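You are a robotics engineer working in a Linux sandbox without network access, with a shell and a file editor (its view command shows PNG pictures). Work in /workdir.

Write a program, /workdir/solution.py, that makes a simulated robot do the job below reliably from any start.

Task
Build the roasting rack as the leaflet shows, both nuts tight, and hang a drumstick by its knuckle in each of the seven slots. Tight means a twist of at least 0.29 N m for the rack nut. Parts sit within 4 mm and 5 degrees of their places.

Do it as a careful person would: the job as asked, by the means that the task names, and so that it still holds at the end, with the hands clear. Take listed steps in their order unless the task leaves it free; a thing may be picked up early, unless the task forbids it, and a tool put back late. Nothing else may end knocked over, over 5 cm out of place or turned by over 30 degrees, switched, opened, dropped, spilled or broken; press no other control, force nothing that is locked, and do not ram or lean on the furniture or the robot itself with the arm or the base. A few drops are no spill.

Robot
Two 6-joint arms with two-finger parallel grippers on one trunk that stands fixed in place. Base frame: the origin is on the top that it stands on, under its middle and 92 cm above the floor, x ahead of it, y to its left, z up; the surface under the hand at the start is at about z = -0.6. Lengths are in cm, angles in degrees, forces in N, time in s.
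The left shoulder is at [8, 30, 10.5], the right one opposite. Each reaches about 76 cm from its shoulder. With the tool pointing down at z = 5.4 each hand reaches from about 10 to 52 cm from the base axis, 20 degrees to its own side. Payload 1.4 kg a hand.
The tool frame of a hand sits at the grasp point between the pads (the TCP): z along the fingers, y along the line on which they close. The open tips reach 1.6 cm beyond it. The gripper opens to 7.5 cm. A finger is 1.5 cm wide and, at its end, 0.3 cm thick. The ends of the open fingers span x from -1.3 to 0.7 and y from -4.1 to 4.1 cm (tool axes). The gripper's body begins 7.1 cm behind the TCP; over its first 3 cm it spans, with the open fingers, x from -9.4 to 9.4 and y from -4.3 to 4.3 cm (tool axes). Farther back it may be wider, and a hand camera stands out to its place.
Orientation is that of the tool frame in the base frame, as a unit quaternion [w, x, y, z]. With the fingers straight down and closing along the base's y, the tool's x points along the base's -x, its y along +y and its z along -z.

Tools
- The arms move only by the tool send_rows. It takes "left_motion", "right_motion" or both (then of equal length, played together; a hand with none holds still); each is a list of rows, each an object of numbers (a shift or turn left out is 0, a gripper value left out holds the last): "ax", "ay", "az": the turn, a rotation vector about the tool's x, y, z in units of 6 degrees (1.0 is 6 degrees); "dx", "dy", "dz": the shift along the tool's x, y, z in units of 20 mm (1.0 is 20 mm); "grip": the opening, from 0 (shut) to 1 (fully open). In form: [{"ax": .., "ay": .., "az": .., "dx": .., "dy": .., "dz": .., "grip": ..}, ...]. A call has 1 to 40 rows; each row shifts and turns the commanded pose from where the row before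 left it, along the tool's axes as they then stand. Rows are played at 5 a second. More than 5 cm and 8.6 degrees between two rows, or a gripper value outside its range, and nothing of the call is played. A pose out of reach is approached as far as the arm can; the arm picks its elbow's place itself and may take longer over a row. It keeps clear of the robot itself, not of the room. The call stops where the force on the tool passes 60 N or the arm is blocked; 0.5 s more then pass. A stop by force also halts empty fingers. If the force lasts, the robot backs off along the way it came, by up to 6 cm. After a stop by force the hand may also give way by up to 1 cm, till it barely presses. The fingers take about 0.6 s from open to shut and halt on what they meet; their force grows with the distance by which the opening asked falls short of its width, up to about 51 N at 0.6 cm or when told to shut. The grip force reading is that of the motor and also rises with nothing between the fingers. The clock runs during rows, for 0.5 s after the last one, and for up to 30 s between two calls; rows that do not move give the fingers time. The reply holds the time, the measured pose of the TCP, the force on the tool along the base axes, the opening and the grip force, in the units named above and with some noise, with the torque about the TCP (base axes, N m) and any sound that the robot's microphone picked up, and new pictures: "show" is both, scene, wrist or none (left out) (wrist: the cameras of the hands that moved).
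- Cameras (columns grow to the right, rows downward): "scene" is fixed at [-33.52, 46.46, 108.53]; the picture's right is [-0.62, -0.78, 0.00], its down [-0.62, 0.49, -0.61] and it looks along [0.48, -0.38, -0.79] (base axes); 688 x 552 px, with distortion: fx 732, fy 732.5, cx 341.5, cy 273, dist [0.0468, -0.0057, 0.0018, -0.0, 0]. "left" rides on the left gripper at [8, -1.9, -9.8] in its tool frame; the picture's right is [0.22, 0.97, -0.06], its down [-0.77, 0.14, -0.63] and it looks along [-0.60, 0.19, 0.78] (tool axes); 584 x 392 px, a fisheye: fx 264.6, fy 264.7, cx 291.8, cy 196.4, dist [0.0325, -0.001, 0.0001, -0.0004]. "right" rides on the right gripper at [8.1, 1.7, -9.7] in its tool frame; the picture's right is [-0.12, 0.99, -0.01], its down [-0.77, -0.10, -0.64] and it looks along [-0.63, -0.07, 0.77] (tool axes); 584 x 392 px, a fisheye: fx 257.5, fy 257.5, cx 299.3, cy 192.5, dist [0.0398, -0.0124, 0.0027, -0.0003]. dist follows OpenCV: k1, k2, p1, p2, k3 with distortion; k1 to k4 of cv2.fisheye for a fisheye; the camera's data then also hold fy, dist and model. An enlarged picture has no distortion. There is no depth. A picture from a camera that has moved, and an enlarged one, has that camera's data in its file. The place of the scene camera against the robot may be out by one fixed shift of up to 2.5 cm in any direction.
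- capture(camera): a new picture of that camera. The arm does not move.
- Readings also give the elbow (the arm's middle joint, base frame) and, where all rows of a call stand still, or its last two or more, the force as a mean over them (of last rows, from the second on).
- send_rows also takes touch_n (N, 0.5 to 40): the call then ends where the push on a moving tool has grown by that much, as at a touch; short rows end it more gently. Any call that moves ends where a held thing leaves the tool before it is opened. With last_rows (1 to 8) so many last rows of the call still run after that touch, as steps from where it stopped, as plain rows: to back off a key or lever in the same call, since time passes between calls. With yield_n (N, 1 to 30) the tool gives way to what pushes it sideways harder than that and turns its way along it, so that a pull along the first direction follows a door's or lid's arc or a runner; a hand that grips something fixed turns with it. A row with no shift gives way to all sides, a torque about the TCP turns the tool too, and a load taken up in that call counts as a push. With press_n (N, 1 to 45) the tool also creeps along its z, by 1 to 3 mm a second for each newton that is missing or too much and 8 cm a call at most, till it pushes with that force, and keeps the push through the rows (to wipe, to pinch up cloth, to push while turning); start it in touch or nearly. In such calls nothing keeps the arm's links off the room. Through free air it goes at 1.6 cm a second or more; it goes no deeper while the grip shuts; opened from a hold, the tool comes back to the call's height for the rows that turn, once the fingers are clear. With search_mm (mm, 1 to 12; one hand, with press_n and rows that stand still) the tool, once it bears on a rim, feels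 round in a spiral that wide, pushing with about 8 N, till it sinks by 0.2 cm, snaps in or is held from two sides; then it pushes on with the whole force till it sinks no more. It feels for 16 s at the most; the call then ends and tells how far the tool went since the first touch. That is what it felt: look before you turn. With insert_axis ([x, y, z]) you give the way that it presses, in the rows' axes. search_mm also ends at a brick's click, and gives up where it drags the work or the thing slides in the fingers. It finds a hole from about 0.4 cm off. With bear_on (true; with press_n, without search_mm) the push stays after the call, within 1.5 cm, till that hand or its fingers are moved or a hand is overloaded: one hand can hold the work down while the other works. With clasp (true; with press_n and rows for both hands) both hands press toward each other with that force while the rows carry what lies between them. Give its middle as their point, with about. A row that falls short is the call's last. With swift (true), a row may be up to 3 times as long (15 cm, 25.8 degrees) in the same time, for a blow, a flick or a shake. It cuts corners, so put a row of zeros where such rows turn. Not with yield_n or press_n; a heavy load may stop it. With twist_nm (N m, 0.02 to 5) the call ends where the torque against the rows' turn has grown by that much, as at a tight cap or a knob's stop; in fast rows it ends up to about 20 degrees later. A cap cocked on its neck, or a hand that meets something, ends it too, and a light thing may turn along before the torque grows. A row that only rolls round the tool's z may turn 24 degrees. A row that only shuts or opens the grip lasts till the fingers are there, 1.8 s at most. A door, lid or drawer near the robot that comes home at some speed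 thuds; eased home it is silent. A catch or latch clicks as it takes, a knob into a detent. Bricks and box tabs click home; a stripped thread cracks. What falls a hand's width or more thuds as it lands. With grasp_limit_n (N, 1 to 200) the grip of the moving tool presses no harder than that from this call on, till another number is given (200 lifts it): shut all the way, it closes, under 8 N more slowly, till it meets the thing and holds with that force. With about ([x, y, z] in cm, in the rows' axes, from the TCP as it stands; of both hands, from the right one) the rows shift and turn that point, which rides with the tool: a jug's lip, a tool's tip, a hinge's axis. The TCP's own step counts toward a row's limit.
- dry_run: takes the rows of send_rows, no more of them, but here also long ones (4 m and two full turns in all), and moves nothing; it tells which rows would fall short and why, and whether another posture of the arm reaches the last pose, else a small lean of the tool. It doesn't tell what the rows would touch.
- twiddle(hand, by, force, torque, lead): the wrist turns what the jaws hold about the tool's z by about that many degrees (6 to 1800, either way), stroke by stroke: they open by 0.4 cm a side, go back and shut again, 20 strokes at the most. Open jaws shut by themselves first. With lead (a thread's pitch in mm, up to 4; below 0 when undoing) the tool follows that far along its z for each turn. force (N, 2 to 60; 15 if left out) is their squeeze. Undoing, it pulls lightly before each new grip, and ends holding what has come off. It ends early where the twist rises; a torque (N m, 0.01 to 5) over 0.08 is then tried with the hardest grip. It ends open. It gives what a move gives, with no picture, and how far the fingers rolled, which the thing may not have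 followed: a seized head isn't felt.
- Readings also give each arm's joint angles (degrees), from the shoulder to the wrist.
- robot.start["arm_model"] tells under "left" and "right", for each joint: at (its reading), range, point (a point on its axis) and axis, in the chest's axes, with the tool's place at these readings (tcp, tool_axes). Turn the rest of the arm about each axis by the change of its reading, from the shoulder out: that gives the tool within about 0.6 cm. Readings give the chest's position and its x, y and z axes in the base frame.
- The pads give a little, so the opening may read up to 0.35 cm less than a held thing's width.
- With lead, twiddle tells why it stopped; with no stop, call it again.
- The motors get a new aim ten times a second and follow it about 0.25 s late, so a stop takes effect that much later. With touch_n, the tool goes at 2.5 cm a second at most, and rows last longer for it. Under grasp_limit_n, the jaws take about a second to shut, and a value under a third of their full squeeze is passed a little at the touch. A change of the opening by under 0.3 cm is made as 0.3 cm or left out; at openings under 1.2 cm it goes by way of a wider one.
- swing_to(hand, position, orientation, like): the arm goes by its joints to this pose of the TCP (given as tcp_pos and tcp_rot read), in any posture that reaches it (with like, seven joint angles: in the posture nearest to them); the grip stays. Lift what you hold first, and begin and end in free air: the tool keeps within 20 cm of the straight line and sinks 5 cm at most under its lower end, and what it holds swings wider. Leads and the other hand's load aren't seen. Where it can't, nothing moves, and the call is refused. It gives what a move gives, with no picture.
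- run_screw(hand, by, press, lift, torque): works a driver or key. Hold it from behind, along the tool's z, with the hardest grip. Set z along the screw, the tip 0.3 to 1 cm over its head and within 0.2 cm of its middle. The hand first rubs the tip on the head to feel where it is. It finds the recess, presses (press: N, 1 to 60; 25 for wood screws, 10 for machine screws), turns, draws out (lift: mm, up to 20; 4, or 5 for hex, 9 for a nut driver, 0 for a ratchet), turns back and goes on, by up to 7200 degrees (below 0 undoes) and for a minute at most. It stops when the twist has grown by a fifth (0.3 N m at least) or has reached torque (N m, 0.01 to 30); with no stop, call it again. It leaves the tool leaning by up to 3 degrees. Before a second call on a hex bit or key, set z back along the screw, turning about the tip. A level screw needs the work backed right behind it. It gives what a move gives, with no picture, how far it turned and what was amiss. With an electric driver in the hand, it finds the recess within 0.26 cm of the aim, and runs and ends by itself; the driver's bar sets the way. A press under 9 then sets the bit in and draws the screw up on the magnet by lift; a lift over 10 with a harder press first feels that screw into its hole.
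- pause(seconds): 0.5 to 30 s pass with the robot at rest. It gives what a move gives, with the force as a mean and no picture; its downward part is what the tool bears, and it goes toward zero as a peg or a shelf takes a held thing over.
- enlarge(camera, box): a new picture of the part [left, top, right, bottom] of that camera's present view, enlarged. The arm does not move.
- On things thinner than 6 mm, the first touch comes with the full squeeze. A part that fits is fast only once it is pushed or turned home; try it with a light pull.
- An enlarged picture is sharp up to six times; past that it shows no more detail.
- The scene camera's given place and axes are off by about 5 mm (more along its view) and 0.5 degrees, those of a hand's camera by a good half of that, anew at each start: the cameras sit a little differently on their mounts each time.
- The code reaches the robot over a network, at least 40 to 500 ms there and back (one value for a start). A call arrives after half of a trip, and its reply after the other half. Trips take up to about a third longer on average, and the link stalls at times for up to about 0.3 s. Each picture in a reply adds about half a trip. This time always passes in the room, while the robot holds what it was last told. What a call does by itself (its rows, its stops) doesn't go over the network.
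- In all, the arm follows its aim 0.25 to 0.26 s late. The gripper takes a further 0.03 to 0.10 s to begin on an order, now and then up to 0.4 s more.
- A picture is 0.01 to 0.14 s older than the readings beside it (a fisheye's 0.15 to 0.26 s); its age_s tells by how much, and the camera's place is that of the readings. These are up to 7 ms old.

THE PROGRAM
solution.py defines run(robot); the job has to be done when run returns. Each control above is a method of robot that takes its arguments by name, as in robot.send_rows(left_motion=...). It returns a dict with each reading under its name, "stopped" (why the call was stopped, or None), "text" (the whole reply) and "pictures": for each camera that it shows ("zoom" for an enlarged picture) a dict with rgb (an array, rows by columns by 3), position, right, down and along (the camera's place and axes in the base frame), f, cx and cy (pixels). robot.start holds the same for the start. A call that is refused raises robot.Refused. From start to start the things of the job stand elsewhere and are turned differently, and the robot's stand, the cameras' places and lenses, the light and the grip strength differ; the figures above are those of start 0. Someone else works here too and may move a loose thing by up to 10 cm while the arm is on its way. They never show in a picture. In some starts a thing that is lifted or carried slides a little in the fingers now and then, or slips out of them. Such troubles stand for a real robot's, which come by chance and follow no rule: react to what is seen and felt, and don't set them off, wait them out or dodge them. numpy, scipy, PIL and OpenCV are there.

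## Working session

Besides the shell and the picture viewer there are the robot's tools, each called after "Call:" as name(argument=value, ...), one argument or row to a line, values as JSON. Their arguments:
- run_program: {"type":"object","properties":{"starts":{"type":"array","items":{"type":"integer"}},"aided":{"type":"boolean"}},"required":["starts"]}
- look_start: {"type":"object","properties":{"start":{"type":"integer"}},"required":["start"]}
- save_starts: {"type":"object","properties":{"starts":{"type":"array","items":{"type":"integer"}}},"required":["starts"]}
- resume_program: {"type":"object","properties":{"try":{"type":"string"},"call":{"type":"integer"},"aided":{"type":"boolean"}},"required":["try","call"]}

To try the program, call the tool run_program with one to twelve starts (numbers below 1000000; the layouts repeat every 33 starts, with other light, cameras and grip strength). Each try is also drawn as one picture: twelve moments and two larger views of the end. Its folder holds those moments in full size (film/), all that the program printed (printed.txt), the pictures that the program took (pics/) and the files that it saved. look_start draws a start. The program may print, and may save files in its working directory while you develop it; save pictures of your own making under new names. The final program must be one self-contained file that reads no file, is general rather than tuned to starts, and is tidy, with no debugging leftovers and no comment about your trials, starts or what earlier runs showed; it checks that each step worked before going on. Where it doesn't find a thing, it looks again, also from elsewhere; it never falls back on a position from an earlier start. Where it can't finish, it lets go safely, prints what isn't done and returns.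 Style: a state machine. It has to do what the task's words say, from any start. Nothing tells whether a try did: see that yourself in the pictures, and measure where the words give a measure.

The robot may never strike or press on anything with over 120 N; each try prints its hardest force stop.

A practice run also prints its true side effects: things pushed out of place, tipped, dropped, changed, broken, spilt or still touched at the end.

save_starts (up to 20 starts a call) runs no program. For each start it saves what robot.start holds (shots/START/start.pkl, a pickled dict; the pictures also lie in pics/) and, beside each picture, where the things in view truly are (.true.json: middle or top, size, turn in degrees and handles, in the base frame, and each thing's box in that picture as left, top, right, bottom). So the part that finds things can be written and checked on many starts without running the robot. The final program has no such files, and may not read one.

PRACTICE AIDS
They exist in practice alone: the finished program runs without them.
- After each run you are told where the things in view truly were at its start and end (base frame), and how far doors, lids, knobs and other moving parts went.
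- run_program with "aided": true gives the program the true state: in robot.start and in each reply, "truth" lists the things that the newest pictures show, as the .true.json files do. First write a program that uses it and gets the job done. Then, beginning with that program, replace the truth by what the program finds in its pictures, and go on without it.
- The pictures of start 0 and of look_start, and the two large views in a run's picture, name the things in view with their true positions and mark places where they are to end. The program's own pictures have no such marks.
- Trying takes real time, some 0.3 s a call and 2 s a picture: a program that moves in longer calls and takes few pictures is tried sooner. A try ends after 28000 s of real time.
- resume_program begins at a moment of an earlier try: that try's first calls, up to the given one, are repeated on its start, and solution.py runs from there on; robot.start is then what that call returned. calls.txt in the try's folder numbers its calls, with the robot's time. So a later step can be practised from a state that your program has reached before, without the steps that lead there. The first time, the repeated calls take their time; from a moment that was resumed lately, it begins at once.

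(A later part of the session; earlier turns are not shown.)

```bash
cd /workdir && cat src/job.py
```

```text
# ----------------------------------------------------------------- handling
SQUEEZE, EMPTY = {"post": 200, "rail": 200, "nut": 25, "knuckle": 2, "drumstick": 4}, 0.5
ENDS, RAIL_TOP, STUD_TOP = (SOCKET_X, -SOCKET_X), SOCKET_FLOOR + POST_SHOULDER + RAIL_THICKNESS, SOCKET_FLOOR + POST_LENGTH
# How far a part may be from where it is thought to be: as it lies, in the fingers, and in the rack.
LYING = {"post": (0.25, 0.25, 0.02, 0.1, 0.1, 8), "rail": (0.25, 0.25, 0.03, 0.1, 0.1, 1), "nut": (0.25, 0.25, 0.02, 0, 0, 0),
         "drumstick": (0.25, 0.25, 0.05, 0.5, 0.5, 3)}
HELD = {"post": (0.06, 0.04, 0.06, 0.3, 0.7, 0.3), "rail": (0.1, 0.05, 0.1, 0.5, 2, 0.5), "nut": (0.08, 0.05, 0.08, 0.5, 2, 0.5),
        "drumstick": (0.2, 0.05, 0.2, 3, 6, 0), "knuckle": (0.06, 0.03, 0.06, 0.5, 1, 0.5)}
BUILT = {"tray": (0.2, 0.2, 0.01, 0, 0, 0.7), "post": (0.15, 0.15, 0.1, 0.5, 0.5, 1), "rail": (0.25, 0.25, 0.02, 0.4, 0.4, 1),
         "nut": (0.15, 0.15, 0.06, 0, 0, 0), "drumstick": (0.2, 0.2, 0.03, 1, 1, 0)}


class Lost(Trouble):
    def __init__(self, part):
        super().__init__(f"the {part.kind} is not where it was")
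        self.part = part


class Hands:
    """Looking at, taking and setting down parts."""

    def __init__(self, robot):
        self.calibration = Calibration(robot.start)
        self.arms = [Arm(robot, hand, self.calibration) for hand in SIDE]
        self.arms[0].other, self.arms[1].other = self.arms[::-1]
        self.room = Room(self.arms)
        self.tray = self.rail = self.scale = None
        self.grippy, self.firm_pinch = False, 4.5

    def holder(self):
        return next((arm for arm in self.arms if arm.load), None)

    def park(self, arm):
        if norm(arm.rest - arm.aim) > 1:
            arm.sweep(self.room.route(arm, arm.rest))

    def travel(self, arm, q):
        self.park(arm.other)
        arm.sweep(self.room.route(arm, q))

    def go_to(self, arm, target):
        self.travel(arm, arm.nearest(target[None])[0])

    def inspect(self, points, side, reach, margin):
        """A wide and an enlarged picture of some points, from about that side, by the hand that can take them best."""
        target = np.reshape(points, (-1, 3)).mean(0)
        choices = [c for arm in self.arms for c in self.room.viewpoints(arm, target, side, reach)]
        if not choices:
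            return []
        _, arm, q = min(choices, key=lambda c: c[0])
        self.travel(arm, q)
        return [arm.glance(), arm.look(points, margin)]

    def move_rack(self, change):
        for part in self.room.parts:
            if part.seat is not None:
                part.T = change @ part.T

    def track(self, part, views, spread, centre=None, shape=None, guess=None):
        """Find a part anew near its place; with the tray or the fitted rail, the whole rack goes along."""
        guess = part.T if guess is None else guess
        frame = pose(p=corners_of(part.shape(), guess, self.scale).mean(0) if centre is None else centre)
        if part is self.rail:
            covers = [p.corners() for p in self.room.fitted("nut") + self.room.fitted("drumstick")]
            views = [view.without(covers) for view in views]
        fit = refit(OUTLINES[shape or part.shape()], views, guess, self.scale, frame, spread)
        if fit.support < max(0.6 - 0.05 * part.unseen, 0.45):
            part.unseen += 1
            raise Lost(part)
        if part.seat == 0:
            level = [pose(turn(Z, heading(T[:3, 0])), T[:3, 3] * (1, 1, 0)) for T in (fit.T, part.T)]
            self.move_rack(level[0] @ inv(level[1]))
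        part.T = fit.T

    def grips(self, arm):
        """Whether the fingers stand as far apart as what they should hold is wide."""
        return -0.35 < arm.opening - WIDTHS[arm.by] * self.scale < 0.3

    def check_hold(self, arm, views):
        """Find the hand's load anew in its pictures; a knuckle, which may show poorly, keeps its last place if need be."""
        tool, knuckle = arm.tool(), arm.by == "knuckle"
        fit = refit(OUTLINES[arm.by], [view.carried(tool) for view in views], tool @ (arm.hold if knuckle else arm.grasped),
                    self.scale, tool @ pose(p=0.7 * Z), HELD[arm.by], (5, 1, 5, 1, 5, 1))
        if not self.grips(arm) or fit.support <= 0.45 and not knuckle:
            raise Trouble(f"the {arm.by} is not in the fingers as it should be")
        if fit.support > 0.45:
            arm.hold = inv(tool) @ fit.T

    def check_swing(self, arm, views):
        """Find how a drumstick hangs from its knuckle; tells whether it shows well."""
        if not self.grips(arm):
            raise Trouble("the knuckle is not in the fingers as it should be")
        hung = [corners_of("drumstick", p.T, self.scale * np.array([1.1, 1.1, 1])) for p in self.room.fitted("drumstick")]
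        tool, views = arm.tool(), [view.without([self.rail.corners(), *hung], self.rail.T[2, 3]) for view in views]
        T = swung(views[0], tool @ pose(p=(-0.1, 0, 0.75)), self.scale)
        pivot = T @ pose(p=KNUCKLE_MIDDLE * self.scale * Z)
        for _ in range(2):
            fit = Fit(OUTLINES["drumstick"], views, T, self.scale, pivot, HELD["drumstick"])
            T = fit.T
        show(fit, fit.guess)
        arm.hold = inv(tool) @ (T if fit.support > 0.4 else dangle(tool, arm.grasped))
        return fit.support > 0.4

    def past_load(self, arm, views):
        """The views without what the hand's load hides in them."""
        return [view.without([corners_of(arm.load.kind, view.tool @ arm.hold, self.scale)]) for view in views]

    def seize(self, plan, by):
        """Look at the part from close by and take hold of it; the pads centre it and draw it square."""
        arm, part, spread = plan.arm, plan.part, LYING[plan.part.kind]
        P('fetch', by, part.T[:3, 3], arm.hand, float(plan.merit), 'z', (part.T @ plan.grasp)[:3, 2])
        arm.grip(SPANS[by] * self.scale)
        self.go_to(arm, before(part, part.T @ plan.grasp))
        expected = part.points()
        view = arm.look(part.corners(), 3)
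        self.track(part, [view], np.maximum(spread, (0, 0, 2 * view.doubt, 0, 0, 0)))
        if norm(part.points() - expected).max() > 1.2:
            raise Trouble(f"the {part.kind} has moved")
        if part.kind == "rail":
            arm.slide(shifted(part.T @ plan.grasp, 1.7 * Z))
            self.track(part, [arm.glance()], spread)
            arm.creep(shifted(part.T @ plan.grasp, 1.7 * Z))
        elif norm(part.points() - expected).max() > 0.4:
            arm.slide(before(part, part.T @ plan.grasp))
        arm.slide(part.T @ plan.grasp, 0.7)
        arm.creep(part.T @ plan.grasp)
        P('miss', (inv(part.T @ plan.grasp) @ arm.tool())[:3, 3], arm.force, 'sag', arm.sag)
        if part.kind == "drumstick":
            arm.pinch(WIDTHS[by] * self.scale, SQUEEZE[by])
        else:
            arm.grip(0, SQUEEZE[by])
        P('open', arm.opening - WIDTHS[by] * self.scale, arm.grip_force)
        off, arm.by = inv(arm.tool()) @ part.T @ plan.grasp, by
        arm.hold = arm.grasped = pose(turn(turn_of(off) * Y), off[:3, 3] * (1, 0, 1)) @ inv(plan.grasp)
        if not self.grips(arm):
            raise Trouble(f"the fingers have missed the {by}")
        arm.load, arm.lift = part, arm.tool()[None]

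    def fetch(self, plan, by):
        """Take a part and lift it; a drumstick is first raised in a light pinch, in which its knuckle can turn."""
        self.seize(plan, by)
        arm, plan.part.home = plan.arm, plan.part.T
        rises = raising(plan.part) if by == "knuckle" else np.zeros((1, 3))
        arm.lift = shifted(arm.tool(), np.vstack([rises, rises[-1] + np.outer(np.arange(1, 8), 0.6 * Z)]))
        if by == "knuckle":
            arm.follow(arm.lift[1:-7], give=60)
            arm.grip(0, SQUEEZE[by] if self.grippy else self.firm_pinch)
        arm.follow(arm.lift[-7:], give=60)

    def let_go(self, arm, place):
        """Take the push off, open the fingers and draw back from the load, which should then rest at this place."""
        part, part.T = arm.load, place
        arm.send([arm.q])
        arm.grip((HANGING_SPAN if arm.by == "knuckle" else SPANS[arm.by]) * self.scale, 5 if part.kind == "drumstick" else 200)
        arm.load = None
        arm.slide(before(part, arm.tool()), 0.7, give=40)

    def put_back(self, arm):
        self.go_to(arm, arm.lift[-1])
        arm.follow(arm.lift[::-1], give=60)
        self.let_go(arm, arm.load.home)

    def lose(self, part):
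        if part in self.room.parts:
            self.room.parts.remove(part)
            self.room.missing.append(part)
            part.seat, part.turns, part.twists = 0 if part is self.tray else None, 0, []

    def enter(self, arm, meeting, measure, lookouts, points, press):
        """Press these points of the load on a rim and feel round till they sink in.

        meeting() is the load's pose on the rim, and the lookouts are poses in its frame; measure(views) finds the rim anew."""
        def aim(height):
            return shifted(meeting(), height * Z) @ inv(arm.hold)

        def misses():
            return apply(arm.tool() @ arm.hold, points) - apply(meeting(), points)

        def sight():
            return [arm.glance(), arm.look([apply(T, points) for T in (meeting(), arm.tool() @ arm.hold)], 3)]

        for _ in range(4):
            views = []
            for lookout in lookouts:
                self.go_to(arm, meeting() @ lookout @ inv(arm.hold))
                views += sight()
            self.check_hold(arm, views)
            measure(self.past_load(arm, views))
            arm.slide(aim(0.6), 0.4)
            for _ in range(3):
                arm.creep(aim(0.4), apply(arm.hold, points), 0.06)
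                measure(self.past_load(arm, sight()))
                P('above', misses().ravel(), 'sag', arm.sag)
                if norm(misses()[:, :2]).max() < 0.1:
                    break
            if norm(misses()[:, :2]).max() > 0.45:
                raise Trouble(f"the {arm.load.kind} does not get over its place")
            arm.bear(aim(-0.2), press - 0.2)
            for radius in (0, 0.25, 0.4, 0.55, 0.7):
                if radius:
                    arm.circle(aim(-0.2), radius, press - 0.2)
                P('circled' if radius else 'below', misses().ravel(), arm.force)
                if misses()[:, 2].mean() < -0.45 * press:
                    arm.follow([aim(-press)] * 2)
                    P('pushed', misses().ravel(), arm.force)
                if misses()[:, 2].max() < -0.55 * press:
                    return
            arm.grasped = shifted(arm.grasped, -max(misses()[:, 2].min() + 0.1, 0) * arm.tool()[2, :3])
            arm.slide(aim(2), 0.5, give=40)
        raise Trouble(f"the {arm.load.kind} does not go in")


# ------------------------------------------------------------------ the job
# Angles of the right arm from which its camera looks over the counter; the left arm mirrors them.
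SURVEY = np.array([(3, -8, 82, 84, 0, 0), (22, -12, 84, 86, -25, 60), (8, -5, 79, 86, 20, -100), (20, -12, 88, 76, 0, 20),
                   (30, 0, 74, 86, -25, 110), (38, 5, 69, 86, 25, -50), (48, 15, 59, 76, -10, 30), (55, -5, 83, 82, -30, -20),
                   (50, 12, 62, 86, 10, -112), (65, 12, 64, 86, -25, 85)], float)
COUNTS = {"rail": 1, "drumstick": 7, "post": 2, "nut": 2}
SINKING_PER_TURN, FREE_TURNS = 0.085, 4.5
MOST_TROUBLES, MOST_SEARCHES = 30, 6


class Job(Hands):
    """The state machine: each state is a method that returns the name of the next one."""

    def __init__(self, robot):
        super().__init__(robot)
        self.mirages, self.troubles = [], []
        self.part, self.checked, self.searches, self.refusal = None, False, 0, robot.Refused

    def run(self):
        state = "rise"
        while state:
            P('STATE', state); self.state = state; checkpoint(state, self)
            try:
                state = getattr(self, state)()
            except (Trouble, self.refusal) as trouble:
                print(f"{state}: {trouble}")
                P('TROUBLE', state, trouble)
                self.troubles.append(trouble)
                state = "recover" if len(self.troubles) < MOST_TROUBLES else "finish"

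    # Finding the parts
    def rise(self):
        """Lift the hands to where their cameras can look over the counter."""
        shares = np.arange(1, 11) / 10
        self.arms[0].grip(1.1)
        for arm in self.arms:
            T = arm.tool()
            pitches = turn(unit(np.cross(T[:3, 3] - foot(arm.hand), Z)), 35 * shares)
            arm.send(arm.nearest(pose(pitches @ T[:3, :3], T[:3, 3] + np.outer(shares, Z) * (25 - T[2, 3]))))
            arm.grip(1.1)
            arm.sweep([self.outlooks(arm)[0]])
        return "survey"

    @staticmethod
    def outlooks(arm):
        return SURVEY * np.where([1, 0, 0, 0, 1, 1], -SIDE[arm.hand], 1)

    def scan(self):
        views = []
        for arm in self.arms[::-1]:
            for q in self.outlooks(arm) + self.room.random.normal(0, 3 * min(self.searches, 2), SURVEY.shape) * (1, 0, 0, 0, 0, 0):
                arm.sweep([q])
                views.append(arm.picture(*WIDE))
            arm.sweep([self.outlooks(arm)[0]])
        return views

    def survey(self):
        """Calibrate the arms on the counter, and find the parts and the tall things around them."""
        views = self.calibration.learn(self.scan())
        self.views = views
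        tray = max(find_tray(views), key=lambda f: f.merit, default=None)
        if tray is None or tray.support < 0.7:
            self.searches += 1
            return "survey" if self.searches < 3 else "finish"
        self.scale, self.tray = tray.scale, Part("tray", tray.T, tray.scale)
        self.tray.seat = 0
        self.room.parts.append(self.tray)
        self.room.missing = [Part(kind, self.tray.at(0, 14, 0), self.scale) for kind, count in COUNTS.items() for _ in range(count)]
        self.rail = self.room.missing[0]
        self.adopt(views, "rail")
        self.adopt(views, "drumstick")
        self.room.chart(views)
        self.room.fence()
        self.room.choose_rests()
        views += self.look_round(self.tray.at(0, 14, 6)[:3, 3])
        self.adopt(views, "post")
        self.adopt(views, "nut")
        return "choose"

    def look_round(self, centre, reach=32, margin=17):
        sides = turn(Z, self.room.random.uniform(0, 120) + np.arange(3) * 120) @ (0.6, 0, 1)
        return [view for side in sides for view in self.inspect(centre, side, reach, margin)]

    def adopt(self, views, kind, near=None):
        """Give the missing parts of a kind the best free places at which the views show one; strayed ones are sought near a point."""
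        def credit(fit):
            place = fit.T[:3, 3]
            doubt = 0.1 * sum(norm(place - mirage) < 1.5 for mirage in self.mirages)
            if kind in ("post", "nut"):
                doubt += 0.006 * max(min(norm(place[:2] - part.T[:2, 3]) for part in wanted) - 15, 0)
            if near is not None:
< truncated lines 306-523 >
...      helper.bear(spot, 1.5)
        P('braced', (helper.tool() - spot)[:3, 3], helper.force)
        return True

    def round_nut(self, nut, yaw, press=0.0):
        """Frames on a fitted nut's axis, a little above the rail."""
        return pose(turn(Z, yaw), (*nut.T[:2, 3], self.rail.at(nut.seat, 0, 0.4)[2, 3] - press))

    def screw(self, arm, nut, grasp, high, low, press):
        """Run a nut down stroke by stroke: lightly and fast at first, then with a firm grip, feeling the twist."""
        yaws = np.linspace(high, low, 2 + int((high - low) / 15))
        for _ in range(int(12 * 360 / (high - low))):
            arm.grip(SPANS["nut"] * self.scale)
            arm.follow(self.round_nut(nut, yaws[-2::-1]) @ grasp, swift=True)
            nut.T[2, 3] = self.rail.at(nut.seat, 0, max(0.6 - SINKING_PER_TURN * nut.turns, 0))[2, 3]
            self.track(nut, [arm.glance(), arm.look(nut.points(), 3)], BUILT["nut"])
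            arm.creep(self.round_nut(nut, high) @ grasp, within=0.12)
            firm = nut.turns > FREE_TURNS * self.scale
            arm.grip(0, 200 if firm else 12)
            if not self.grips(arm):
                raise Trouble("the fingers have missed the nut")
            nut.turns += (high - low) / 360
            if not firm:
                arm.follow(self.round_nut(nut, yaws[1:], 0.4) @ grasp, swift=True)
                arm.idle_twists.append(arm.torque[2])
                P('fast', arm.opening, arm.force, arm.torque)
            elif (twist := self.wrench(arm, nut, grasp, high, low, press)) > 0.2:
                return nut.twists.append(twist)
        raise Trouble("the nut does not get tight")

    def wrench(self, arm, nut, grasp, yaw, low, press):
        """One firm stroke that bears down on the rack; it ends where the twist, which it gives, is enough or grows no more."""
        twists = [0.0, 0.0]
        arm.slide(self.round_nut(nut, yaw, press) @ grasp, 0.5)
        while yaw > low:
            yaw = max(yaw - np.interp(max(twists[-3:]), (0.05, 0.1, 0.3), (10 if nut.twists else 24, 10, 3)), low)
            arm.follow([self.round_nut(nut, yaw, press) @ grasp] * 2, swift=True)
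            twists.append(arm.torque[2] - np.median(arm.idle_twists[-30:]))
            if max(twists) < 0.06:
                arm.idle_twists.append(arm.torque[2])
            steady = np.convolve(twists, (0.5, 0.5), "valid")
            slipping = twists[-1] < max(twists) - 0.1 or steady[-3:].max() < steady[:-3].max(initial=0) + 0.02
            if steady[-1] > TWIST_AIM or steady.max() > 0.2 and slipping:
                break
        P('wrench', float(nut.turns), np.array(twists[2:]), float(np.median(arm.idle_twists[-30:])), arm.opening, arm.force, arm.other.hand, arm.reply[arm.other.hand + '_wrist_force'])
        arm.send([arm.q])
        return steady.max()

    # Hanging the drumsticks
    def hang_drumstick(self):
        """Share the loose drumsticks out among the free slots, and hang one in the first open row."""
        rail, slots, arm = self.rail, self.free_seats("drumstick", SLOTS), self.holder()
        row = [slot for slot in slots if slot[1] == slots[0][1]]
        ways = {(arm, slot): hanging_ways(self.room, arm, rail, slot) for arm in self.arms for slot in slots}
        if arm:
            slot = max(row, key=lambda slot: ways[arm, slot][2].max())
        else:
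            table = [plan_drumstick(self.room, part, slots, ways) for part in self.room.loose("drumstick")]
            plan = best(plan for plan in share_out(table, [1.1 if slot in row else 1 for slot in slots]) if plan.goal in row)
            if not plan.part.upright() and self.ease(plan, lambda: plan_drumstick(self.room, plan.part, [plan.goal], ways)[0], -0.1):
                return "choose"
            arm, _, slot = self.take(plan, "knuckle")
        tool, views = self.bring_upright(arm, slot)
        self.track(rail, self.past_load(arm, views), BUILT["rail"], knuckle_spot(rail, slot, 0, 0))
        arm.slide(self.over_slot(arm, tool, slot, *HANGING_WAY[1]), 0.7)
        views = self.sight_knuckle(arm)
        self.check_hold(arm, views)
        self.track(rail, self.past_load(arm, views), BUILT["rail"], knuckle_spot(rail, slot, 0, 0))
        # Fingertips that brush the rail shake the hanging drumsticks out of their slots, so they stay above it.
        up = max(0.35 - lowest_tip(inv(rail.T) @ self.over_slot(arm, tool, slot, 0, 0), HANGING_SPAN), 0.3) / self.scale
        arm.creep(self.over_slot(arm, tool, slot, HANGING_WAY[1][0], up + 0.2))
        arm.slide(self.over_slot(arm, tool, slot, 0, up + 0.2), 0.4)
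        self.set_down_knuckle(arm, tool, slot, up)
        return "choose"

    def bring_upright(self, arm, slot):
        """Bring the drumstick before its slot; gives the tool's turn at which it hangs straight, and pictures from there.

        Where it sticks at a slant that the hand can't make up for, the hand leans till the weight turns it between the pads."""
        yaw, lean, merit = hanging_ways(self.room, arm, self.rail, slot)
        lag, reached = 0, None
        for _ in range(9):
            views = self.sight_knuckle(arm)
            clear = self.check_swing(arm, views)
            straight = lean_of(arm.hold[:3, 2])
            lag, amiss = max(lag, abs(straight - lean_of(arm.tool()[2, :3]))), abs(lean - straight)
            self.grippy |= clear and lag > 3.3 * self.firm_pinch
            k = np.argmax(merit - amiss / 150 - 0.7 * (amiss > 3) + (0.25 if clear else -0.25) * (yaw == reached)
                          + self.room.whim(arm.load, len(merit)) / 3)
            tool = plumb(yaw[k], arm.hold[:3, 2])
            P('upright', float(straight), 'slant', float(straight - lean_of(arm.tool()[2, :3])), 'tilt', float(arm.hold[1, 2]), 'way', float(yaw[k]), lean[k], float(merit[k]), arm.grip_force, apply(arm.hold, KNUCKLE_MIDDLE * self.scale * Z))
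            if amiss[k] > 3:
                self.lean_over(arm, lean[k] + math.copysign(lag, lean[k] - straight))
                lag, reached = 0, None
            elif clear and yaw[k] == reached:
                return tool, views
            else:
                # With the camera on the rail's side, the meat shows only from higher up and farther out.
                hidden = np.clip(-slot[1] * tool[:3, 0] @ self.rail.T[:3, 1], 0, 1)
                arm.squeeze, reached = self.firm_pinch, yaw[k]
                self.go_to(arm, self.over_slot(arm, tool, slot, *HANGING_WAY[0] + hidden * np.array([0.9, 3.1 + max(straight, 0) / 10])))
        raise Trouble("the drumstick does not hang straight")

    def lean_over(self, arm, lean):
        """Go to the nearest pose in free air in which the hand leans so far."""
        for spread in (0.3, 0.6, 1, 1, 1.5, 1.5):
            tool, aside = arm.tool(), self.room.random.normal(0, spread, (1000, 4))
            q, _ = self.room.roomy(arm, leaning(heading(tool[:3, 1]) - 90 + 120 * aside[:, 3], lean, tool[:3, 3] + 15 * aside[:, :3], TIP))
            if len(q):
                return self.travel(arm, q[effort(q, arm.aim).argmin()])
        raise Trouble("there is no room to lean the hand")

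    def over_slot(self, arm, tool, slot, out, up):
        """The pose, turned like this tool, that puts the held knuckle so far out of its slot and above the rail.
        It allows for the knuckle's slipping toward the camera's side as the fingers open."""
        spot = knuckle_spot(self.rail, slot, out - 0.2 * slot[1] * tool[:3, 0] @ self.rail.T[:3, 1], up)
        return shifted(tool, spot - apply(tool @ arm.hold, KNUCKLE_MIDDLE * self.scale * Z))

    @staticmethod
    def sight_knuckle(arm):
        return [arm.glance(), arm.look((arm.tool() @ arm.hold)[:3, 3] - Z, 4)]

    def set_down_knuckle(self, arm, tool, slot, up):
        part, target = arm.load, self.over_slot(arm, tool, slot, 0, up)
        P('slid', (arm.tool() - target)[:3, 3])
        arm.creep(target, within=0.12, tries=3)
        self.check_hold(arm, self.sight_knuckle(arm))
        P('held', arm.opening, float(up), 'tip', float(lowest_tip(inv(self.rail.T) @ arm.tool(), arm.opening)), apply(arm.hold, KNUCKLE_MIDDLE * self.scale * Z), 'at', apply(inv(self.rail.T), (arm.tool() @ arm.hold)[:3, 3]) / self.scale - (slot[0], 0, 0))
        if norm((self.over_slot(arm, arm.tool(), slot, 0, up) - arm.tool())[:3, 3] * (1, 1, 0.6)) > 0.5:
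            arm.slide(self.over_slot(arm, tool, slot, *HANGING_WAY[0]), 0.5)
            raise Trouble("the drumstick does not go into its slot")
        part.seat = slot
        self.let_go(arm, self.place_of(part))
        self.track(part, [arm.look(part.T[:3, 3], 4)], BUILT["drumstick"])
        P('hung', slot, apply(inv(self.rail.T), part.T[:3, 3]) / self.scale - (slot[0], 0, 0))

    def place_of(self, drumstick):
        return self.rail.at(drumstick.seat[0], drumstick.seat[1] * HANGING_PLACE, 0)

    def askew(self):
        """The hanging drumsticks that have crept toward their slots' mouths."""
        return [p for p in self.room.fitted("drumstick") if (inv(self.place_of(p)) @ p.T)[1, 3] * p.seat[1] > 0.32 + 0.05 * p.failures]

    def reseat_drumstick(self):
        part, plans = self.askew()[0], []
        for arm in self.arms:
            yaw, lean, merit = hanging_ways(self.room, arm, self.rail, part.seat, [part])
            k = (merit + self.room.whim(part, len(merit))).argmax()
            pick = leaning(yaw[k], lean[k], part.at(0, 0, KNUCKLE_MIDDLE)[:3, 3], tip_depth(0.45, lean[k]))
            plans.append(Plan(merit[k], arm, part, inv(part.T) @ pick, part.seat))
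        arm, _, slot = self.take(best(plans), "knuckle")
        self.seize(best(plans), "knuckle")
        part.seat, part.failures, tool = None, part.failures + 1, arm.tool()
        arm.follow([shifted(tool, 0.5 * Z), *line(shifted(tool, 0.5 * Z), self.over_slot(arm, tool, slot, 0, 0.5), 0.3)])
        self.set_down_knuckle(arm, tool, slot, 0.4)
        return "choose"

    # Checking, recovering and ending
    def check(self):
        """Look over the rack from several sides, and find each of its topmost parts anew."""
        topped = self.rail.seat is not None
        base, height = (self.rail, RAIL_TOP) if topped else (self.tray, RAIL_TOP / 2)
        views = [view for x in (-9, 9) for side in (-0.6 * X, 0.2 * X)
                 for view in self.inspect(self.tray.at(x, 0, height)[:3, 3], Z + side, 22, 9)]
        if not self.find_rack(base, views):
            self.lose(self.tray if self.room.fitted("nut") else base)
            return "choose"
        for part in self.room.fitted("nut") + self.room.fitted("drumstick") if topped else self.room.fitted("post"):
            if not self.find_fitted(part, views):
                self.lose(part)
            P('seen', part.kind, part.seat, (inv(base.T) @ part.T)[:3, 3] / self.scale)
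            if part.kind == "post" and part.T[2, 3] > SOCKET_FLOOR + 0.3:
                part.seat = None
            if part.kind == "nut" and part.seat and norm((part.T - base.at(part.seat, 0, 0))[:2, 3]) > 0.7:
                part.seat, part.turns, part.twists = None, 0, []
            if part.tight() and (inv(base.T) @ part.T)[2, 3] > 0.3:
                part.twists = []
                raise Trouble("a nut is stuck above the rail")
        self.checked = True
        return "choose"

    def find_rack(self, base, views):
        """Find the tray or the fitted rail at its place or, if the rack has slid, anywhere in the views."""
        def guesses():
            yield base.T
            for T in level_matches(views, OUTLINES[base.kind], pose(p=base.T[2, 3] * Z), self.scale, 1):
                yield T @ pose(turn(Z, 180 * (T[:3, 0] @ base.T[:3, 0] < 0)))

        for guess in guesses():
            with contextlib.suppress(Lost):
                self.track(base, views, BUILT[base.kind], guess=guess)
                return True
        return False

    def find_fitted(self, part, views):
        """Find a part of the rack in these views or, failing that, in closer ones from other sides."""
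        for look in range(3):
            if look:
                views = self.look_round(part.corners().mean(0), 16, 5 if part.kind != "post" else 9)
            with contextlib.suppress(Lost):
                self.track(part, best_views(views, part.corners()), np.maximum(BUILT[part.kind], (0, 0, 0.2, 0, 0, 0)))
                return True
        return False

    def recover(self):
        """Note what is lost, open empty hands, draw up from what they are close to, and put back what will not go in."""
        if self.tray is None:
            return "survey" if len(self.troubles) < 3 else "finish"
        lost, barred = (getattr(self.troubles[-1], name, None) for name in ("part", "arm"))
        if barred:
            with contextlib.suppress(Trouble):
                barred.back_out()
        if lost and lost.seat is None:
            self.mirages.append(lost.T[:3, 3])
            self.lose(lost)
        if self.part:
            self.part.failures += 1
        for arm in self.arms:
            if arm.load:
                arm.wait(4)
                if arm.opening < EMPTY:
                    if arm.by == "knuckle":
                        self.grippy, self.firm_pinch = False, min(self.firm_pinch + 1.2, 8)
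                    arm.load.T = arm.tool()
                    self.lose(arm.load)
                    arm.load = None
            if not arm.load and arm.span == 0:
                arm.grip(min(arm.opening + 1.6, FULL_OPENING))
            lacking = 2 - self.room.clearance(arm, arm.q[None])[0]
            if lacking > 0 and not (arm.load and arm.by == "knuckle"):
                with contextlib.suppress(Trouble):
                    arm.slide(shifted(arm.tool(), max(lacking, 4) * Z), 0.7, give=60)
        arm = self.holder()
        if arm and (arm.load.failures % 3 == 2 or arm.by == "drumstick" or not self.grips(arm)):
            self.put_back(arm)
        elif not arm and self.part and self.part.seat is None and self.part.failures % 3 == 2:
            self.lose(self.part)
        return "check" if any(part and part.seat is not None for part in (lost, self.part)) else "choose"

    def finish(self):
        """Set down what is still held, take the hands clear and tell what isn't done."""
        for arm in self.arms:
            with contextlib.suppress(Trouble):
                if arm.load:
                    self.put_back(arm)
                if self.tray:
                    self.park(arm)
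        placed = collections.Counter(p.kind for p in self.room.parts if p.seat is not None and (p.kind != "nut" or p.tight()))
        left = [f"{count - placed[kind]} of {count} {kind}(s)" for kind, count in COUNTS.items() if placed[kind] < count]
        left += ["the last check"] * (not left and (not self.checked or bool(self.room.missing or self.askew())))
        print("Not done: " + ", ".join(left) if left else "Done: the rack is built and loaded.")


def run(robot):
    Job(robot).run()
```

```bash
cd /workdir && sed -n 304,525p src/job.py
```

```text
                doubt += 0.006 * max(min(norm(place[:2] - part.T[:2, 3]) for part in wanted) - 15, 0)
            if near is not None:
                doubt += norm((place - near)[:2]) > 25 or self.room.to_surroundings(place[None], 0)[0] < 0.3
            return fit.merit - doubt

        wanted = [p for p in self.room.missing if p.kind == kind]
        if kind == "tray":
            fits = [f for f in find_tray(views) if abs(f.scale / self.scale - 1) < 0.015 and norm((f.T - self.tray.T)[:3, 3]) < 12]
        else:
            fits = find(views, kind, self.scale, COUNTS[kind] + 5, near is not None)
        for fit in sorted(fits, key=credit, reverse=True): P('cand', kind, fit.T[:3, 3], fit.T[:3, 2], float(fit.merit), fit.support, float(credit(fit)))
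        for fit in sorted([f for f in fits if f.support > 0.55 and credit(f) > 0.25], key=credit, reverse=True):
            if wanted and (kind == "tray" or self.room.overlap(wanted[0], fit.T, [self.tray] * (fit.support > 0.8)) < 0.45):
                part = wanted.pop(0)
                if kind == "tray":
                    self.move_rack(fit.T @ inv(part.T))
                part.T = fit.T
                self.room.missing.remove(part)
                self.room.parts.append(part)
                P('adopt', kind, fit.T[:3, 3], fit.T[:3, 2], float(fit.merit), fit.support)
        self.room.fence()

    def search(self):
        """Look for a missing part: where it was last, then at ever other places round the tray."""
        part, self.searches = self.room.missing[0], self.searches + 1
        if self.searches > MOST_SEARCHES:
            return "finish"
        places = [self.tray.at(*spot, 0) for spot in ((22, 6), (-22, 6), (0, 14), (0, -8))]
        places = [part.T, *sorted(places, key=lambda T: norm((T - part.T)[:2, 3])), part.T]
        centre = places[self.searches - 1][:3, 3] * (1, 1, 0) + 3 * Z
        self.adopt(self.look_round(centre), part.kind, centre)
        if part not in self.room.missing:
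            self.searches = 0
        return "choose"

    def choose(self):
        """The leaflet's next step."""
        if self.room.missing:
            return "search"
        if self.room.loose("post"):
            return "stand_post"
        if self.room.loose("rail"):
            return "lay_rail"
        if not all(nut.tight() for nut in self.room.all("nut")):
            return "fit_nut"
        if self.room.loose("drumstick"):
            return "hang_drumstick"
        if not self.checked:
            return "check"
        return "reseat_drumstick" if self.askew() else "finish"

    def candidates(self, kind):
        """The arms and the parts among which to choose: just the one that is held, if there is one."""
        if self.holder() and self.holder().load.kind != kind:
            self.put_back(self.holder())
        return ([self.holder()], [self.holder().load]) if self.holder() else (self.arms, self.room.loose(kind))

    def free_seats(self, kind, seats):
        return [seat for seat in seats if seat not in [p.seat for p in self.room.all(kind)]]

    def take(self, plan, by):
        """Settle on a plan and get its part into the hand, unless it is in the rack."""
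        self.part, self.checked = plan.part, False
        if plan.merit < HOPELESS:
            self.mirages.append(plan.part.T[:3, 3])
            raise Trouble(f"no hand can move the {plan.part.kind}")
        if not plan.arm.load and plan.part.seat is None:
            self.fetch(plan, by)
        return plan.arm, plan.part, plan.goal

    def ease(self, plan, replan, enough):
        """Where a plan's merit is not enough, carry its part to where replan() does better; tells whether it did."""
        part, start, onward = plan.part, plan.part.T, []
        if plan.merit > enough or self.holder() or part.seat is not None or part.shifts > 3:
            return False
        stops = stopovers(self.room, part, self.tray)
        for part.T in stops:
            onward.append(replan().merit)
        part.T, better = start, np.greater(onward, plan.merit + 0.25)
        if not better.any():
            return False
        worth = (np.interp(onward, (-13, -8, -1, enough + 0.6), (-3.5, -1.5, -1, enough + 0.6)) - 0.03 * norm((stops - self.tray.T)[:, :2, 3]))[better]
        carry = best(plan_carry(self.room, arm, part, stops[better], 4, worth - worth.max()) for arm in self.arms)
        P('ease', part.kind, float(plan.merit), float(max(onward)), float(carry.merit), carry.goal[:3, 3], carry.goal[:3, 2])
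        if carry.merit < max(plan.merit, HOPELESS):
            return False
        arm, _, stop = self.take(carry, part.kind)
        part.shifts += 1
        self.go_to(arm, shifted(stop, 4 * Z) @ inv(arm.hold))
        self.check_hold(arm, [arm.glance()])
        arm.slide(shifted(stop, -0.3 * Z) @ inv(arm.hold), 0.5)
        self.let_go(arm, stop)
        return True

    # Building the rack
    def stand_post(self):
        tray, depth, (arms, posts) = self.tray, SOCKET_TOP - SOCKET_FLOOR, self.candidates("post")

        def plan_for(post, x):
            goals = tray.at(x, 0, SOCKET_FLOOR) @ pose(turn(Z, range(0, 360, 90)))
            return best(plan_carry(self.room, arm, post, goals, 5) for arm in arms)

        plan = best(share_out([[plan_for(post, x) for x in self.free_seats("post", ENDS)] for post in posts]))
        seat = inv(tray.T) @ plan.goal
        end = math.copysign(SOCKET_X, seat[0, 3])
        if self.ease(plan, lambda: plan_for(plan.part, end), -0.3):
            return "choose"
        arm, post, _ = self.take(plan, "post")

        def over_floor(height):
            return shifted(tray.T @ seat, height * self.scale * Z)

        def short():
            return (arm.tool() @ arm.hold - over_floor(0))[2, 3]

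        self.enter(arm, lambda: over_floor(depth), lambda views: self.track(tray, views, BUILT["tray"], over_floor(depth)[:3, 3]),
                   pose(p=np.outer((4.5, 2.5), Z)), [(0, 0, 0)], 1.1)
        arm.slide(over_floor(-1.1) @ inv(arm.hold), 0.4)
        if short() > 0.3:
            arm.circle(over_floor(short() - 0.2) @ inv(arm.hold), 0.3, 1.1)
            arm.slide(over_floor(-1.1) @ inv(arm.hold), 0.4)
        P('home', (inv(over_floor(0)) @ arm.tool() @ arm.hold)[:3, 3], arm.force)
        left = short()
        if left > depth / 2:
            raise Trouble("the post does not go home")
        post.seat = end
        self.let_go(arm, over_floor(0))
        self.track(post, [arm.look(post.points())], BUILT["post"], post.T[:3, 3])
        return "check" if left > 0.35 else "choose"

    def lay_rail(self):
        """Lay the rail on the studs with its four slots to the front, if need be by way of a rest across the tray."""
        tray, holes, (arms, _) = self.tray, np.outer(ENDS, X * self.scale), self.candidates("rail")

        def plan_anew():
            return best(plan_carry(self.room, arm, self.rail, tray.at(0, 0, RAIL_TOP)[None], 3.5) for arm in arms)

        plan = plan_anew()
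        if self.ease(plan, plan_anew, 0.1):
            return "choose"
        arm, rail, _ = self.take(plan, "rail")
        self.enter(arm, lambda: tray.at(0, 0, STUD_TOP + RAIL_THICKNESS), lambda views: self.track(tray, views, BUILT["tray"], shape="frame"),
                   [pose(p=2 * Z)], holes, 0.9)
        arm.slide(tray.at(0, 0, RAIL_TOP - 0.5) @ inv(arm.hold), 0.3)
        P('home', (apply(arm.tool() @ arm.hold, holes) - apply(tray.at(0, 0, RAIL_TOP), holes)).ravel(), arm.force)
        self.let_go(arm, tray.at(0, 0, RAIL_TOP))
        self.track(rail, [arm.look(rail.points())], (0.2, 0.2, 0.1, 1, 1, 1))
        P('rail', (inv(tray.T) @ rail.T)[:3, 3] / self.scale, turn_of(inv(tray.T) @ rail.T))
        if norm(apply(rail.T, holes) - apply(tray.at(0, 0, RAIL_TOP), holes)).max() > 0.7:
            raise Trouble("the rail is not on both studs")
        rail.seat, rail.T = 0, tray.at(0, 0, RAIL_TOP)
        return "choose"

    def fit_nut(self):
        """Set a nut on its stud, or go on with one that is not tight yet, and turn it till it resists."""
        begun = [nut for nut in self.room.fitted("nut") if not nut.tight()]
        arms, loose = self.candidates("nut")
        end = begun[0].seat if begun else self.free_seats("nut", ENDS)[0]
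        ways = {arm: [turning(self.room, arm, self.rail, end, lean) for lean in range(5, 36, 5)] for arm in arms}

        def plan_for(nuts):
            return best(plan_nut(self.room, arm, nut, ways[arm]) for arm in arms for nut in nuts)

        plan = plan_for(begun[:1] or loose)
        if self.ease(plan, lambda: plan_for([plan.part]), 0):
            return "choose"
        arm, nut, (_, grasp, high, low, brace) = self.take(plan, "nut")
        P('stroke', high, low, grasp[0, 2], None if brace is None else brace[:3, 2:].T.ravel())
        helper, (high, low) = arm.other, heading(self.rail.T[:3, 0]) + (high, low)
        if arm.load:
            self.start_nut(arm, next(p for p in self.room.all("post") if p.seat == end), high, low)
        else:
            arm.by = "nut"
            arm.grip(SPANS["nut"] * self.scale)
            self.go_to(arm, before(nut, self.round_nut(nut, low) @ grasp))
            self.track(nut, [arm.glance(), arm.look(nut.points(), 3)], BUILT["nut"])
            arm.slide(self.round_nut(nut, low) @ grasp, 0.7)
        braced = brace is not None and nut.failures < 3 and self.brace(helper, self.rail.T @ brace)
        self.screw(arm, nut, grasp, high, low, (1.0 if braced else 2.6) + 0.5 * min(len(nut.twists), 2))
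        arm.grip(SPANS["nut"] * self.scale)
        if braced:
            helper.slide(shifted(helper.tool(), 3 * Z), 0.7, give=40)
            self.park(helper)
        arm.slide(before(nut, arm.tool()), give=40)
        if len(nut.twists) > 9 and not nut.tight():
            raise Trouble("the nut does not get tight")
        return "check"

    def start_nut(self, arm, post, high, low):
        """Measure the stud from two sides, set the nut on it and give it a first turn."""
        nut = arm.load
        arm.hold = arm.grasped = arm.grasped @ pose(turn(Z, heading(inv(arm.grasped)[:3, 1]) - 90))

        def on_stud(yaw, height=0.0):
            return pose(turn(Z, yaw), post.at(0, 0, POST_LENGTH)[:3, 3] + height * Z)

        def measure(views):
            if (arm.tool() @ arm.hold - on_stud(0))[2, 3] > 1.2:
                self.track(self.rail, views, BUILT["rail"], on_stud(0)[:3, 3])
                post.T = self.rail.at(post.seat, 0, SOCKET_FLOOR - RAIL_TOP)
                self.track(post, views[1::2], (0.12, 0.12, 0.05, 0, 0, 0), shape="stud")
                self.track(post, views[-1:], (0.1, 0.1, 0.01, 0, 0, 0), shape="stud")

        self.enter(arm, lambda: on_stud(high), measure, pose(turn(Z, (max(low - high, -90), 0)), 1.9 * Z), [(0, 0, 0)], 0.8)
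        arm.follow(on_stud(np.linspace(high, low, 20), -0.9) @ inv(arm.hold))
        nut.seat, nut.T, nut.turns, arm.load = post.seat, on_stud(0, -0.65), (high - low) / 360, None

    def brace(self, helper, spot):
        """Bear on the rack with a hand's fingertips, so that it can't turn with a nut; tells whether there was a way."""
        helper.grip(BRACING_SPAN)
        try:
            way = self.room.route(helper, helper.nearest(shifted(spot, 3 * Z)[None])[0])
        except Trouble:
            P('NO BRACE')
            return False
        helper.sweep(way)
        helper.glance()
        helper.slide(shifted(spot, 0.5 * Z), 0.7)
        helper.creep(shifted(spot, 0.4 * Z), within=0.15)
        helper.bear(spot, 1.5)
        P('braced', (helper.tool() - spot)[:3, 3], helper.force)
        return True
```

```bash
cd /workdir && cat src/arm.py
```

```text
# --------------------------------------------------------------------- arms
class Trouble(Exception):
    """A step did not go as planned."""


class Barred(Trouble):
    def __init__(self, arm):
        super().__init__(f"the {arm.hand} arm fell short")
        self.arm = arm


FULL_OPENING = 7.5
FRICTION, STIFFNESS = np.array([0.15, 0.55, 0.52, 0.35, 0.3, 0.27]), np.array([80, 80, 75, 10, 10, 10])
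FINGER_BALLS = np.array([(x, y, z, r) for y, z, r, xs in (
    (0.15, 1.2, 0.4, (-0.6, 0.3)), (0.45, 0, 0.55, (-1.3, 0.2)), (0.85, -1.5, 0.9, (-2.7, -1.4, -0.1)),
    (1.4, -3.3, 1.4, (-4.4, -2.5, -0.6)), (1.8, -5.3, 1.8, (-7, -4, -1))) for x in xs])
HAND_BALLS = np.array([(*p, 1.9) for p in ring(3.3, 7, (-4.4, 0, -8))] + [(-4.4, 0, z, 3.3) for z in (-10, -14, -18)])
N_HAND_BALLS = 2 * len(FINGER_BALLS) + len(HAND_BALLS) + 3
LINK_BALLS = {1: np.array([(0, 0, z, 4.5) for z in (17, 24)]),
              2: np.array([(x, 0, 5.5, 4.2) for x in (2, 8, 14, 20, 24.5)]),
              3: np.array([(0, 0, -6, 4.5), (4, 0, -6, 4.0), (-4, 0, -6, 4.0)])}
WIDE = (0, -0.85), 1.1


def dangle(tool, hold):
    """The pose into which a drumstick swings when its knuckle is held lightly."""
    y, knuckle = tool[..., :3, 1], (tool @ hold @ (0, 0, KNUCKLE_MIDDLE, 1))[..., :3]
    x = unit(np.cross(y, Z))
    return pose(np.stack([x, y, np.cross(x, y)], -1), knuckle - KNUCKLE_MIDDLE * np.cross(x, y))


class Arm:
    """One arm. Its joint angles are those of the motors; its poses are the true ones."""

    def __init__(self, robot, hand, calibration):
        self.robot, self.hand, self.calibration, self.other = robot, hand, calibration, None
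        self.lens, self.reply = robot.start["pictures"][hand], robot.start
        self.aim = self.sent = self.q
        self.span, self.squeeze, self.sag, self.play = FULL_OPENING, 200, np.zeros(6), np.zeros(6)
        self.load = self.by = self.hold = self.grasped = self.lift = self.wide = None
        self.rest, self.idle_twists, self.trail = np.array([0.0, -20, 84, 86, 0, 0]), [0.06], [self.aim]

    @property
    def q(self):
        return inverse(self.hand, read_pose(self.reply, self.hand))

    @property
    def opening(self):
        return self.reply[self.hand + "_opening"]

    @property
    def grip_force(self):
        return self.reply[self.hand + "_finger_force"]

    @property
    def force(self):
        return np.array(self.reply.get(self.hand + "_mean force") or self.reply[self.hand + "_wrist_force"])

    @property
    def torque(self):
        return np.array(self.reply[self.hand + "_ft_torque"])

    def tool(self, q=None):
        """The tool's pose at these angles, or where it stands."""
        q = self.q if q is None else q
        true = q + self.calibration.offset(self.hand, q) + self.play
        return shifted(forward(self.hand, true), self.calibration.stand(self.hand))

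    def angles(self, poses):
        q = inverse(self.hand, shifted(poses, -self.calibration.stand(self.hand))) - self.play
        return q - self.calibration.offset(self.hand, q - self.calibration.offset(self.hand, q))

    def nearest(self, poses, give=15):
        """Joint angles along poses; at a joint's limit the tool keeps its place and turns by up to so many degrees."""
        def misfit(q, target):
            off = inv(target) @ self.tool(q)
            return np.r_[60 * off[:3, 3], turn_of(off) * (1.4, 1, 1)]

        path = np.vstack([self.aim, self.angles(poses)])
        for k in np.nonzero(slack(path[1:]) < 0)[0]:
            guess = np.clip(path[k + 1] if slack(path[k + 1]) > -30 else path[k], LOW, HIGH)
            fit = optimize.least_squares(misfit, guess, bounds=(LOW, HIGH), args=(poses[k],), ftol=1e-3, max_nfev=25)
            if norm(fit.fun) > give:
                raise Trouble("a pose is out of reach")
            path[k + 1] = fit.x
        return path[1:]

    def balls(self, q, span=None):
        """Centres and radii of balls over the fingers (tips first), hand and links; with no span given also over the load."""
        load = self.load if span is None else None
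        finger = FINGER_BALLS + (0, (max(self.span, self.opening) if span is None else span) / 2, 0, 0)
        eye = self.calibration.camera(self.hand)[:3, 3]
        hand = [np.stack([finger, finger * (1, -1, 1, 1)], 1).reshape(-1, 4), HAND_BALLS,
                np.c_[np.linspace(eye + (0.8, 0, -0.7), (2, 0, -12.5), 3), [1.6, 1.4, 1.4]]]
        if load:
            hand.append(np.c_[apply(self.hold, load.balls[:, :3]), load.balls[:, 3]])
        frames, groups = chain(self.hand, q + self.calibration.offset(self.hand, q)), {6: np.vstack(hand), **LINK_BALLS}
        centres = [g[:, :3] @ frames[k][..., :3, :3].swapaxes(-1, -2) + frames[k][..., None, :3, 3] for k, g in groups.items()]
        radii = [g[:, 3] for g in groups.values()]
        if load and self.by == "knuckle":
            hanging = dangle(frames[6], self.hold)
            centres.append(load.balls[:, :3] @ hanging[..., :3, :3].swapaxes(-1, -2) + hanging[..., None, :3, 3])
            radii.append(load.balls[:, 3])
        return np.concatenate(centres, -2) + self.calibration.stand(self.hand), np.concatenate(radii)

    def send(self, path, span=None, lead=0.0, swift=False):
        """Play a row for each of these joint angles, led by so many degrees; the first row sets the fingers' span."""
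        orders = np.vstack([self.sent, np.clip(path + self.sag + lead, LOW - 0.4, HIGH + 0.4)])
        poses, longest = forward(self.hand, orders), np.array([4.8, 8.3]) * (3 if swift else 1)
        poses = np.concatenate([poses[:1]] + [line(a, b, *longest) for a, b in zip(poses, poses[1:])])
        steps = inv(poses[:-1]) @ poses[1:]
        rows = [dict(zip(("ax", "ay", "az", "dx", "dy", "dz"), map(float, r)))
                for r in np.c_[turn_of(steps) / 6, steps[:, :3, 3] / 2]]
        if span is not None:
            self.span, self.trail, rows[0]["grip"] = span, [], float(np.clip(span / FULL_OPENING, 0, 1))
        self.wide = None
        for first in range(0, len(rows), 40):
            self.reply = self.robot.send_rows(swift=swift, grasp_limit_n=self.squeeze,
                                              **{self.hand + "_motion": rows[first:first + 40]})
            if self.reply["stopped"] or "out of reach" in self.reply["text"]:
                trouble = Trouble(self.reply["stopped"]) if self.reply["stopped"] else Barred(self)
                self.trail += list(path[:effort(np.array(path), self.q).argmin()])
                self.start_afresh(self.reply)
                self.other.start_afresh(self.reply)
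                raise trouble
        self.aim, self.sent, self.trail = np.array(path[-1]), orders[-1], [*self.trail, *path][-12:]

    def start_afresh(self, reply):
        """After a call of either arm that ended early, make the pose that is read the one from which the next rows start."""
        self.reply = reply
        self.aim = self.sent = self.q
        with contextlib.suppress(self.robot.Refused):
            self.reply = self.robot.swing_to(hand=self.hand, position=reply[self.hand + "_tcp_pos"],
                                             orientation=reply[self.hand + "_tcp_rot"])

    def back_out(self):
        """Go back along the last stretch of the way."""
        self.send([self.aim, *self.trail[:-13:-1]])

    def wait(self, rows=2):
        self.send([self.aim] * rows, lead=self.sent - self.aim - self.sag)

    def grip(self, span, squeeze=200):
        self.squeeze = squeeze
        self.send([self.aim], span, self.sent - self.aim - self.sag)

    def pinch(self, width, squeeze):
        """Shut the fingers lightly. They keep the force of their first touch, so it may take some goes from close by."""
        for gap in (0, *(0.38, 0.35, 0.41) * 3):
            if gap:
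                self.grip(self.opening + gap, 1)
            for limit in (1, 2, 4):
                self.grip(0, limit)
                if self.opening < width + 0.25:
                    break
            if self.grip_force < squeeze + 1.4:
                break
        self.squeeze = squeeze

    def sweep(self, way):
        """Go through joint angles, starting and ending each stretch softly."""
        corners, path, speed = np.vstack([self.aim, way]), [], 2.5 if self.load else 4.0
        for a, b in zip(corners, corners[1:]):
            poses = forward(self.hand, np.linspace(a, b, 9))
            steps = inv(poses[:-1]) @ poses[1:]
            length = np.maximum(norm(steps[:, :3, 3]), norm(turn_of(steps)) / 1.8).sum()
            pace = np.minimum(np.arange(1, math.ceil(length / speed) + 3), 3.0)
            pace = np.cumsum(np.minimum(pace, pace[::-1]))
            path.append(a + np.outer(pace / pace[-1], b - a))
        self.play = np.zeros(6)
        self.send(np.vstack(path))

    def follow(self, poses, swift=False, give=15, press=0.0):
        """Go through poses, each joint led by what its friction holds it back.

        To press, the joints are led so that the tool would sink by so many cm and pushes straight down where it can't."""
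        path = self.nearest(np.asarray(poses), give)
        moved = path - np.vstack([[self.q] * 3, path])[:-3]
        rise = (forward(self.hand, path[:, None] + np.eye(6) / 2) - forward(self.hand, path[:, None] - np.eye(6) / 2))[..., 2, 3]
        bearing = rise / STIFFNESS * (-press / (rise ** 2 / STIFFNESS).sum(1))[:, None]
        self.send(path, lead=FRICTION * np.tanh(moved / 0.15) + bearing, swift=swift)

    def slide(self, target, step=1.0, give=15):
        self.follow(line(self.tool(self.aim), target, step), give=give)

    def bear(self, target, press):
        self.slide(target, 0.2)
        self.follow([target] * 4, press=press * np.arange(1, 5) / 4)

    def circle(self, centre, radius, press):
        self.follow(shifted(centre, [*ring(radius, 10, 0)[np.arange(11) % 10], (0, 0, 0)]), press=press)

    def creep(self, target, points=(0, 0, 0), within=0.08, tries=4):
        """Work against sag and friction until the readings put these points of the tool on the target."""
        for _ in range(tries):
            if norm((apply(self.tool(), points) - apply(target, points)) * (1, 1, 0.6)).max() < within:
                break
            self.follow([target])
            self.sag = np.clip(self.sag + 0.4 * (self.aim - self.q), -1, 1)

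    def picture(self, centre, half):
        reply = self.robot.enlarge(camera=self.hand, box=zoom_box(self.lens, centre, half))
        return self.calibration.view(reply["pictures"]["zoom"], self.hand, self.opening)

    def glance(self):
        """A wide picture from where the hand stands; it also tells the joints' play."""
        if self.wide is None:
            self.wide = self.picture(*WIDE)
            self.calibration.locate(self.wide)
            self.play = self.wide.play
        return self.wide

    def look(self, points, margin=1.0):
        """A picture that is enlarged on these points."""
        wide = self.glance()
        seen = apply(inv(wide.T), np.reshape(points, (-1, 3)))
        depth = np.maximum(seen[:, 2:], 0.45 * norm(seen)[:, None])
        lo, hi = ((seen[:, :2] - margin) / depth).min(0), ((seen[:, :2] + margin) / depth).max(0)
        hi[1] = max(hi[1], 2 * WIDE[0][1] - lo[1])
        view = self.picture((lo + hi) / 2, np.clip((hi - lo).max() / 2, 0.25, 1.4))
        self.calibration.place(view, wide.play)
        view.doubt = wide.doubt
        return view
```

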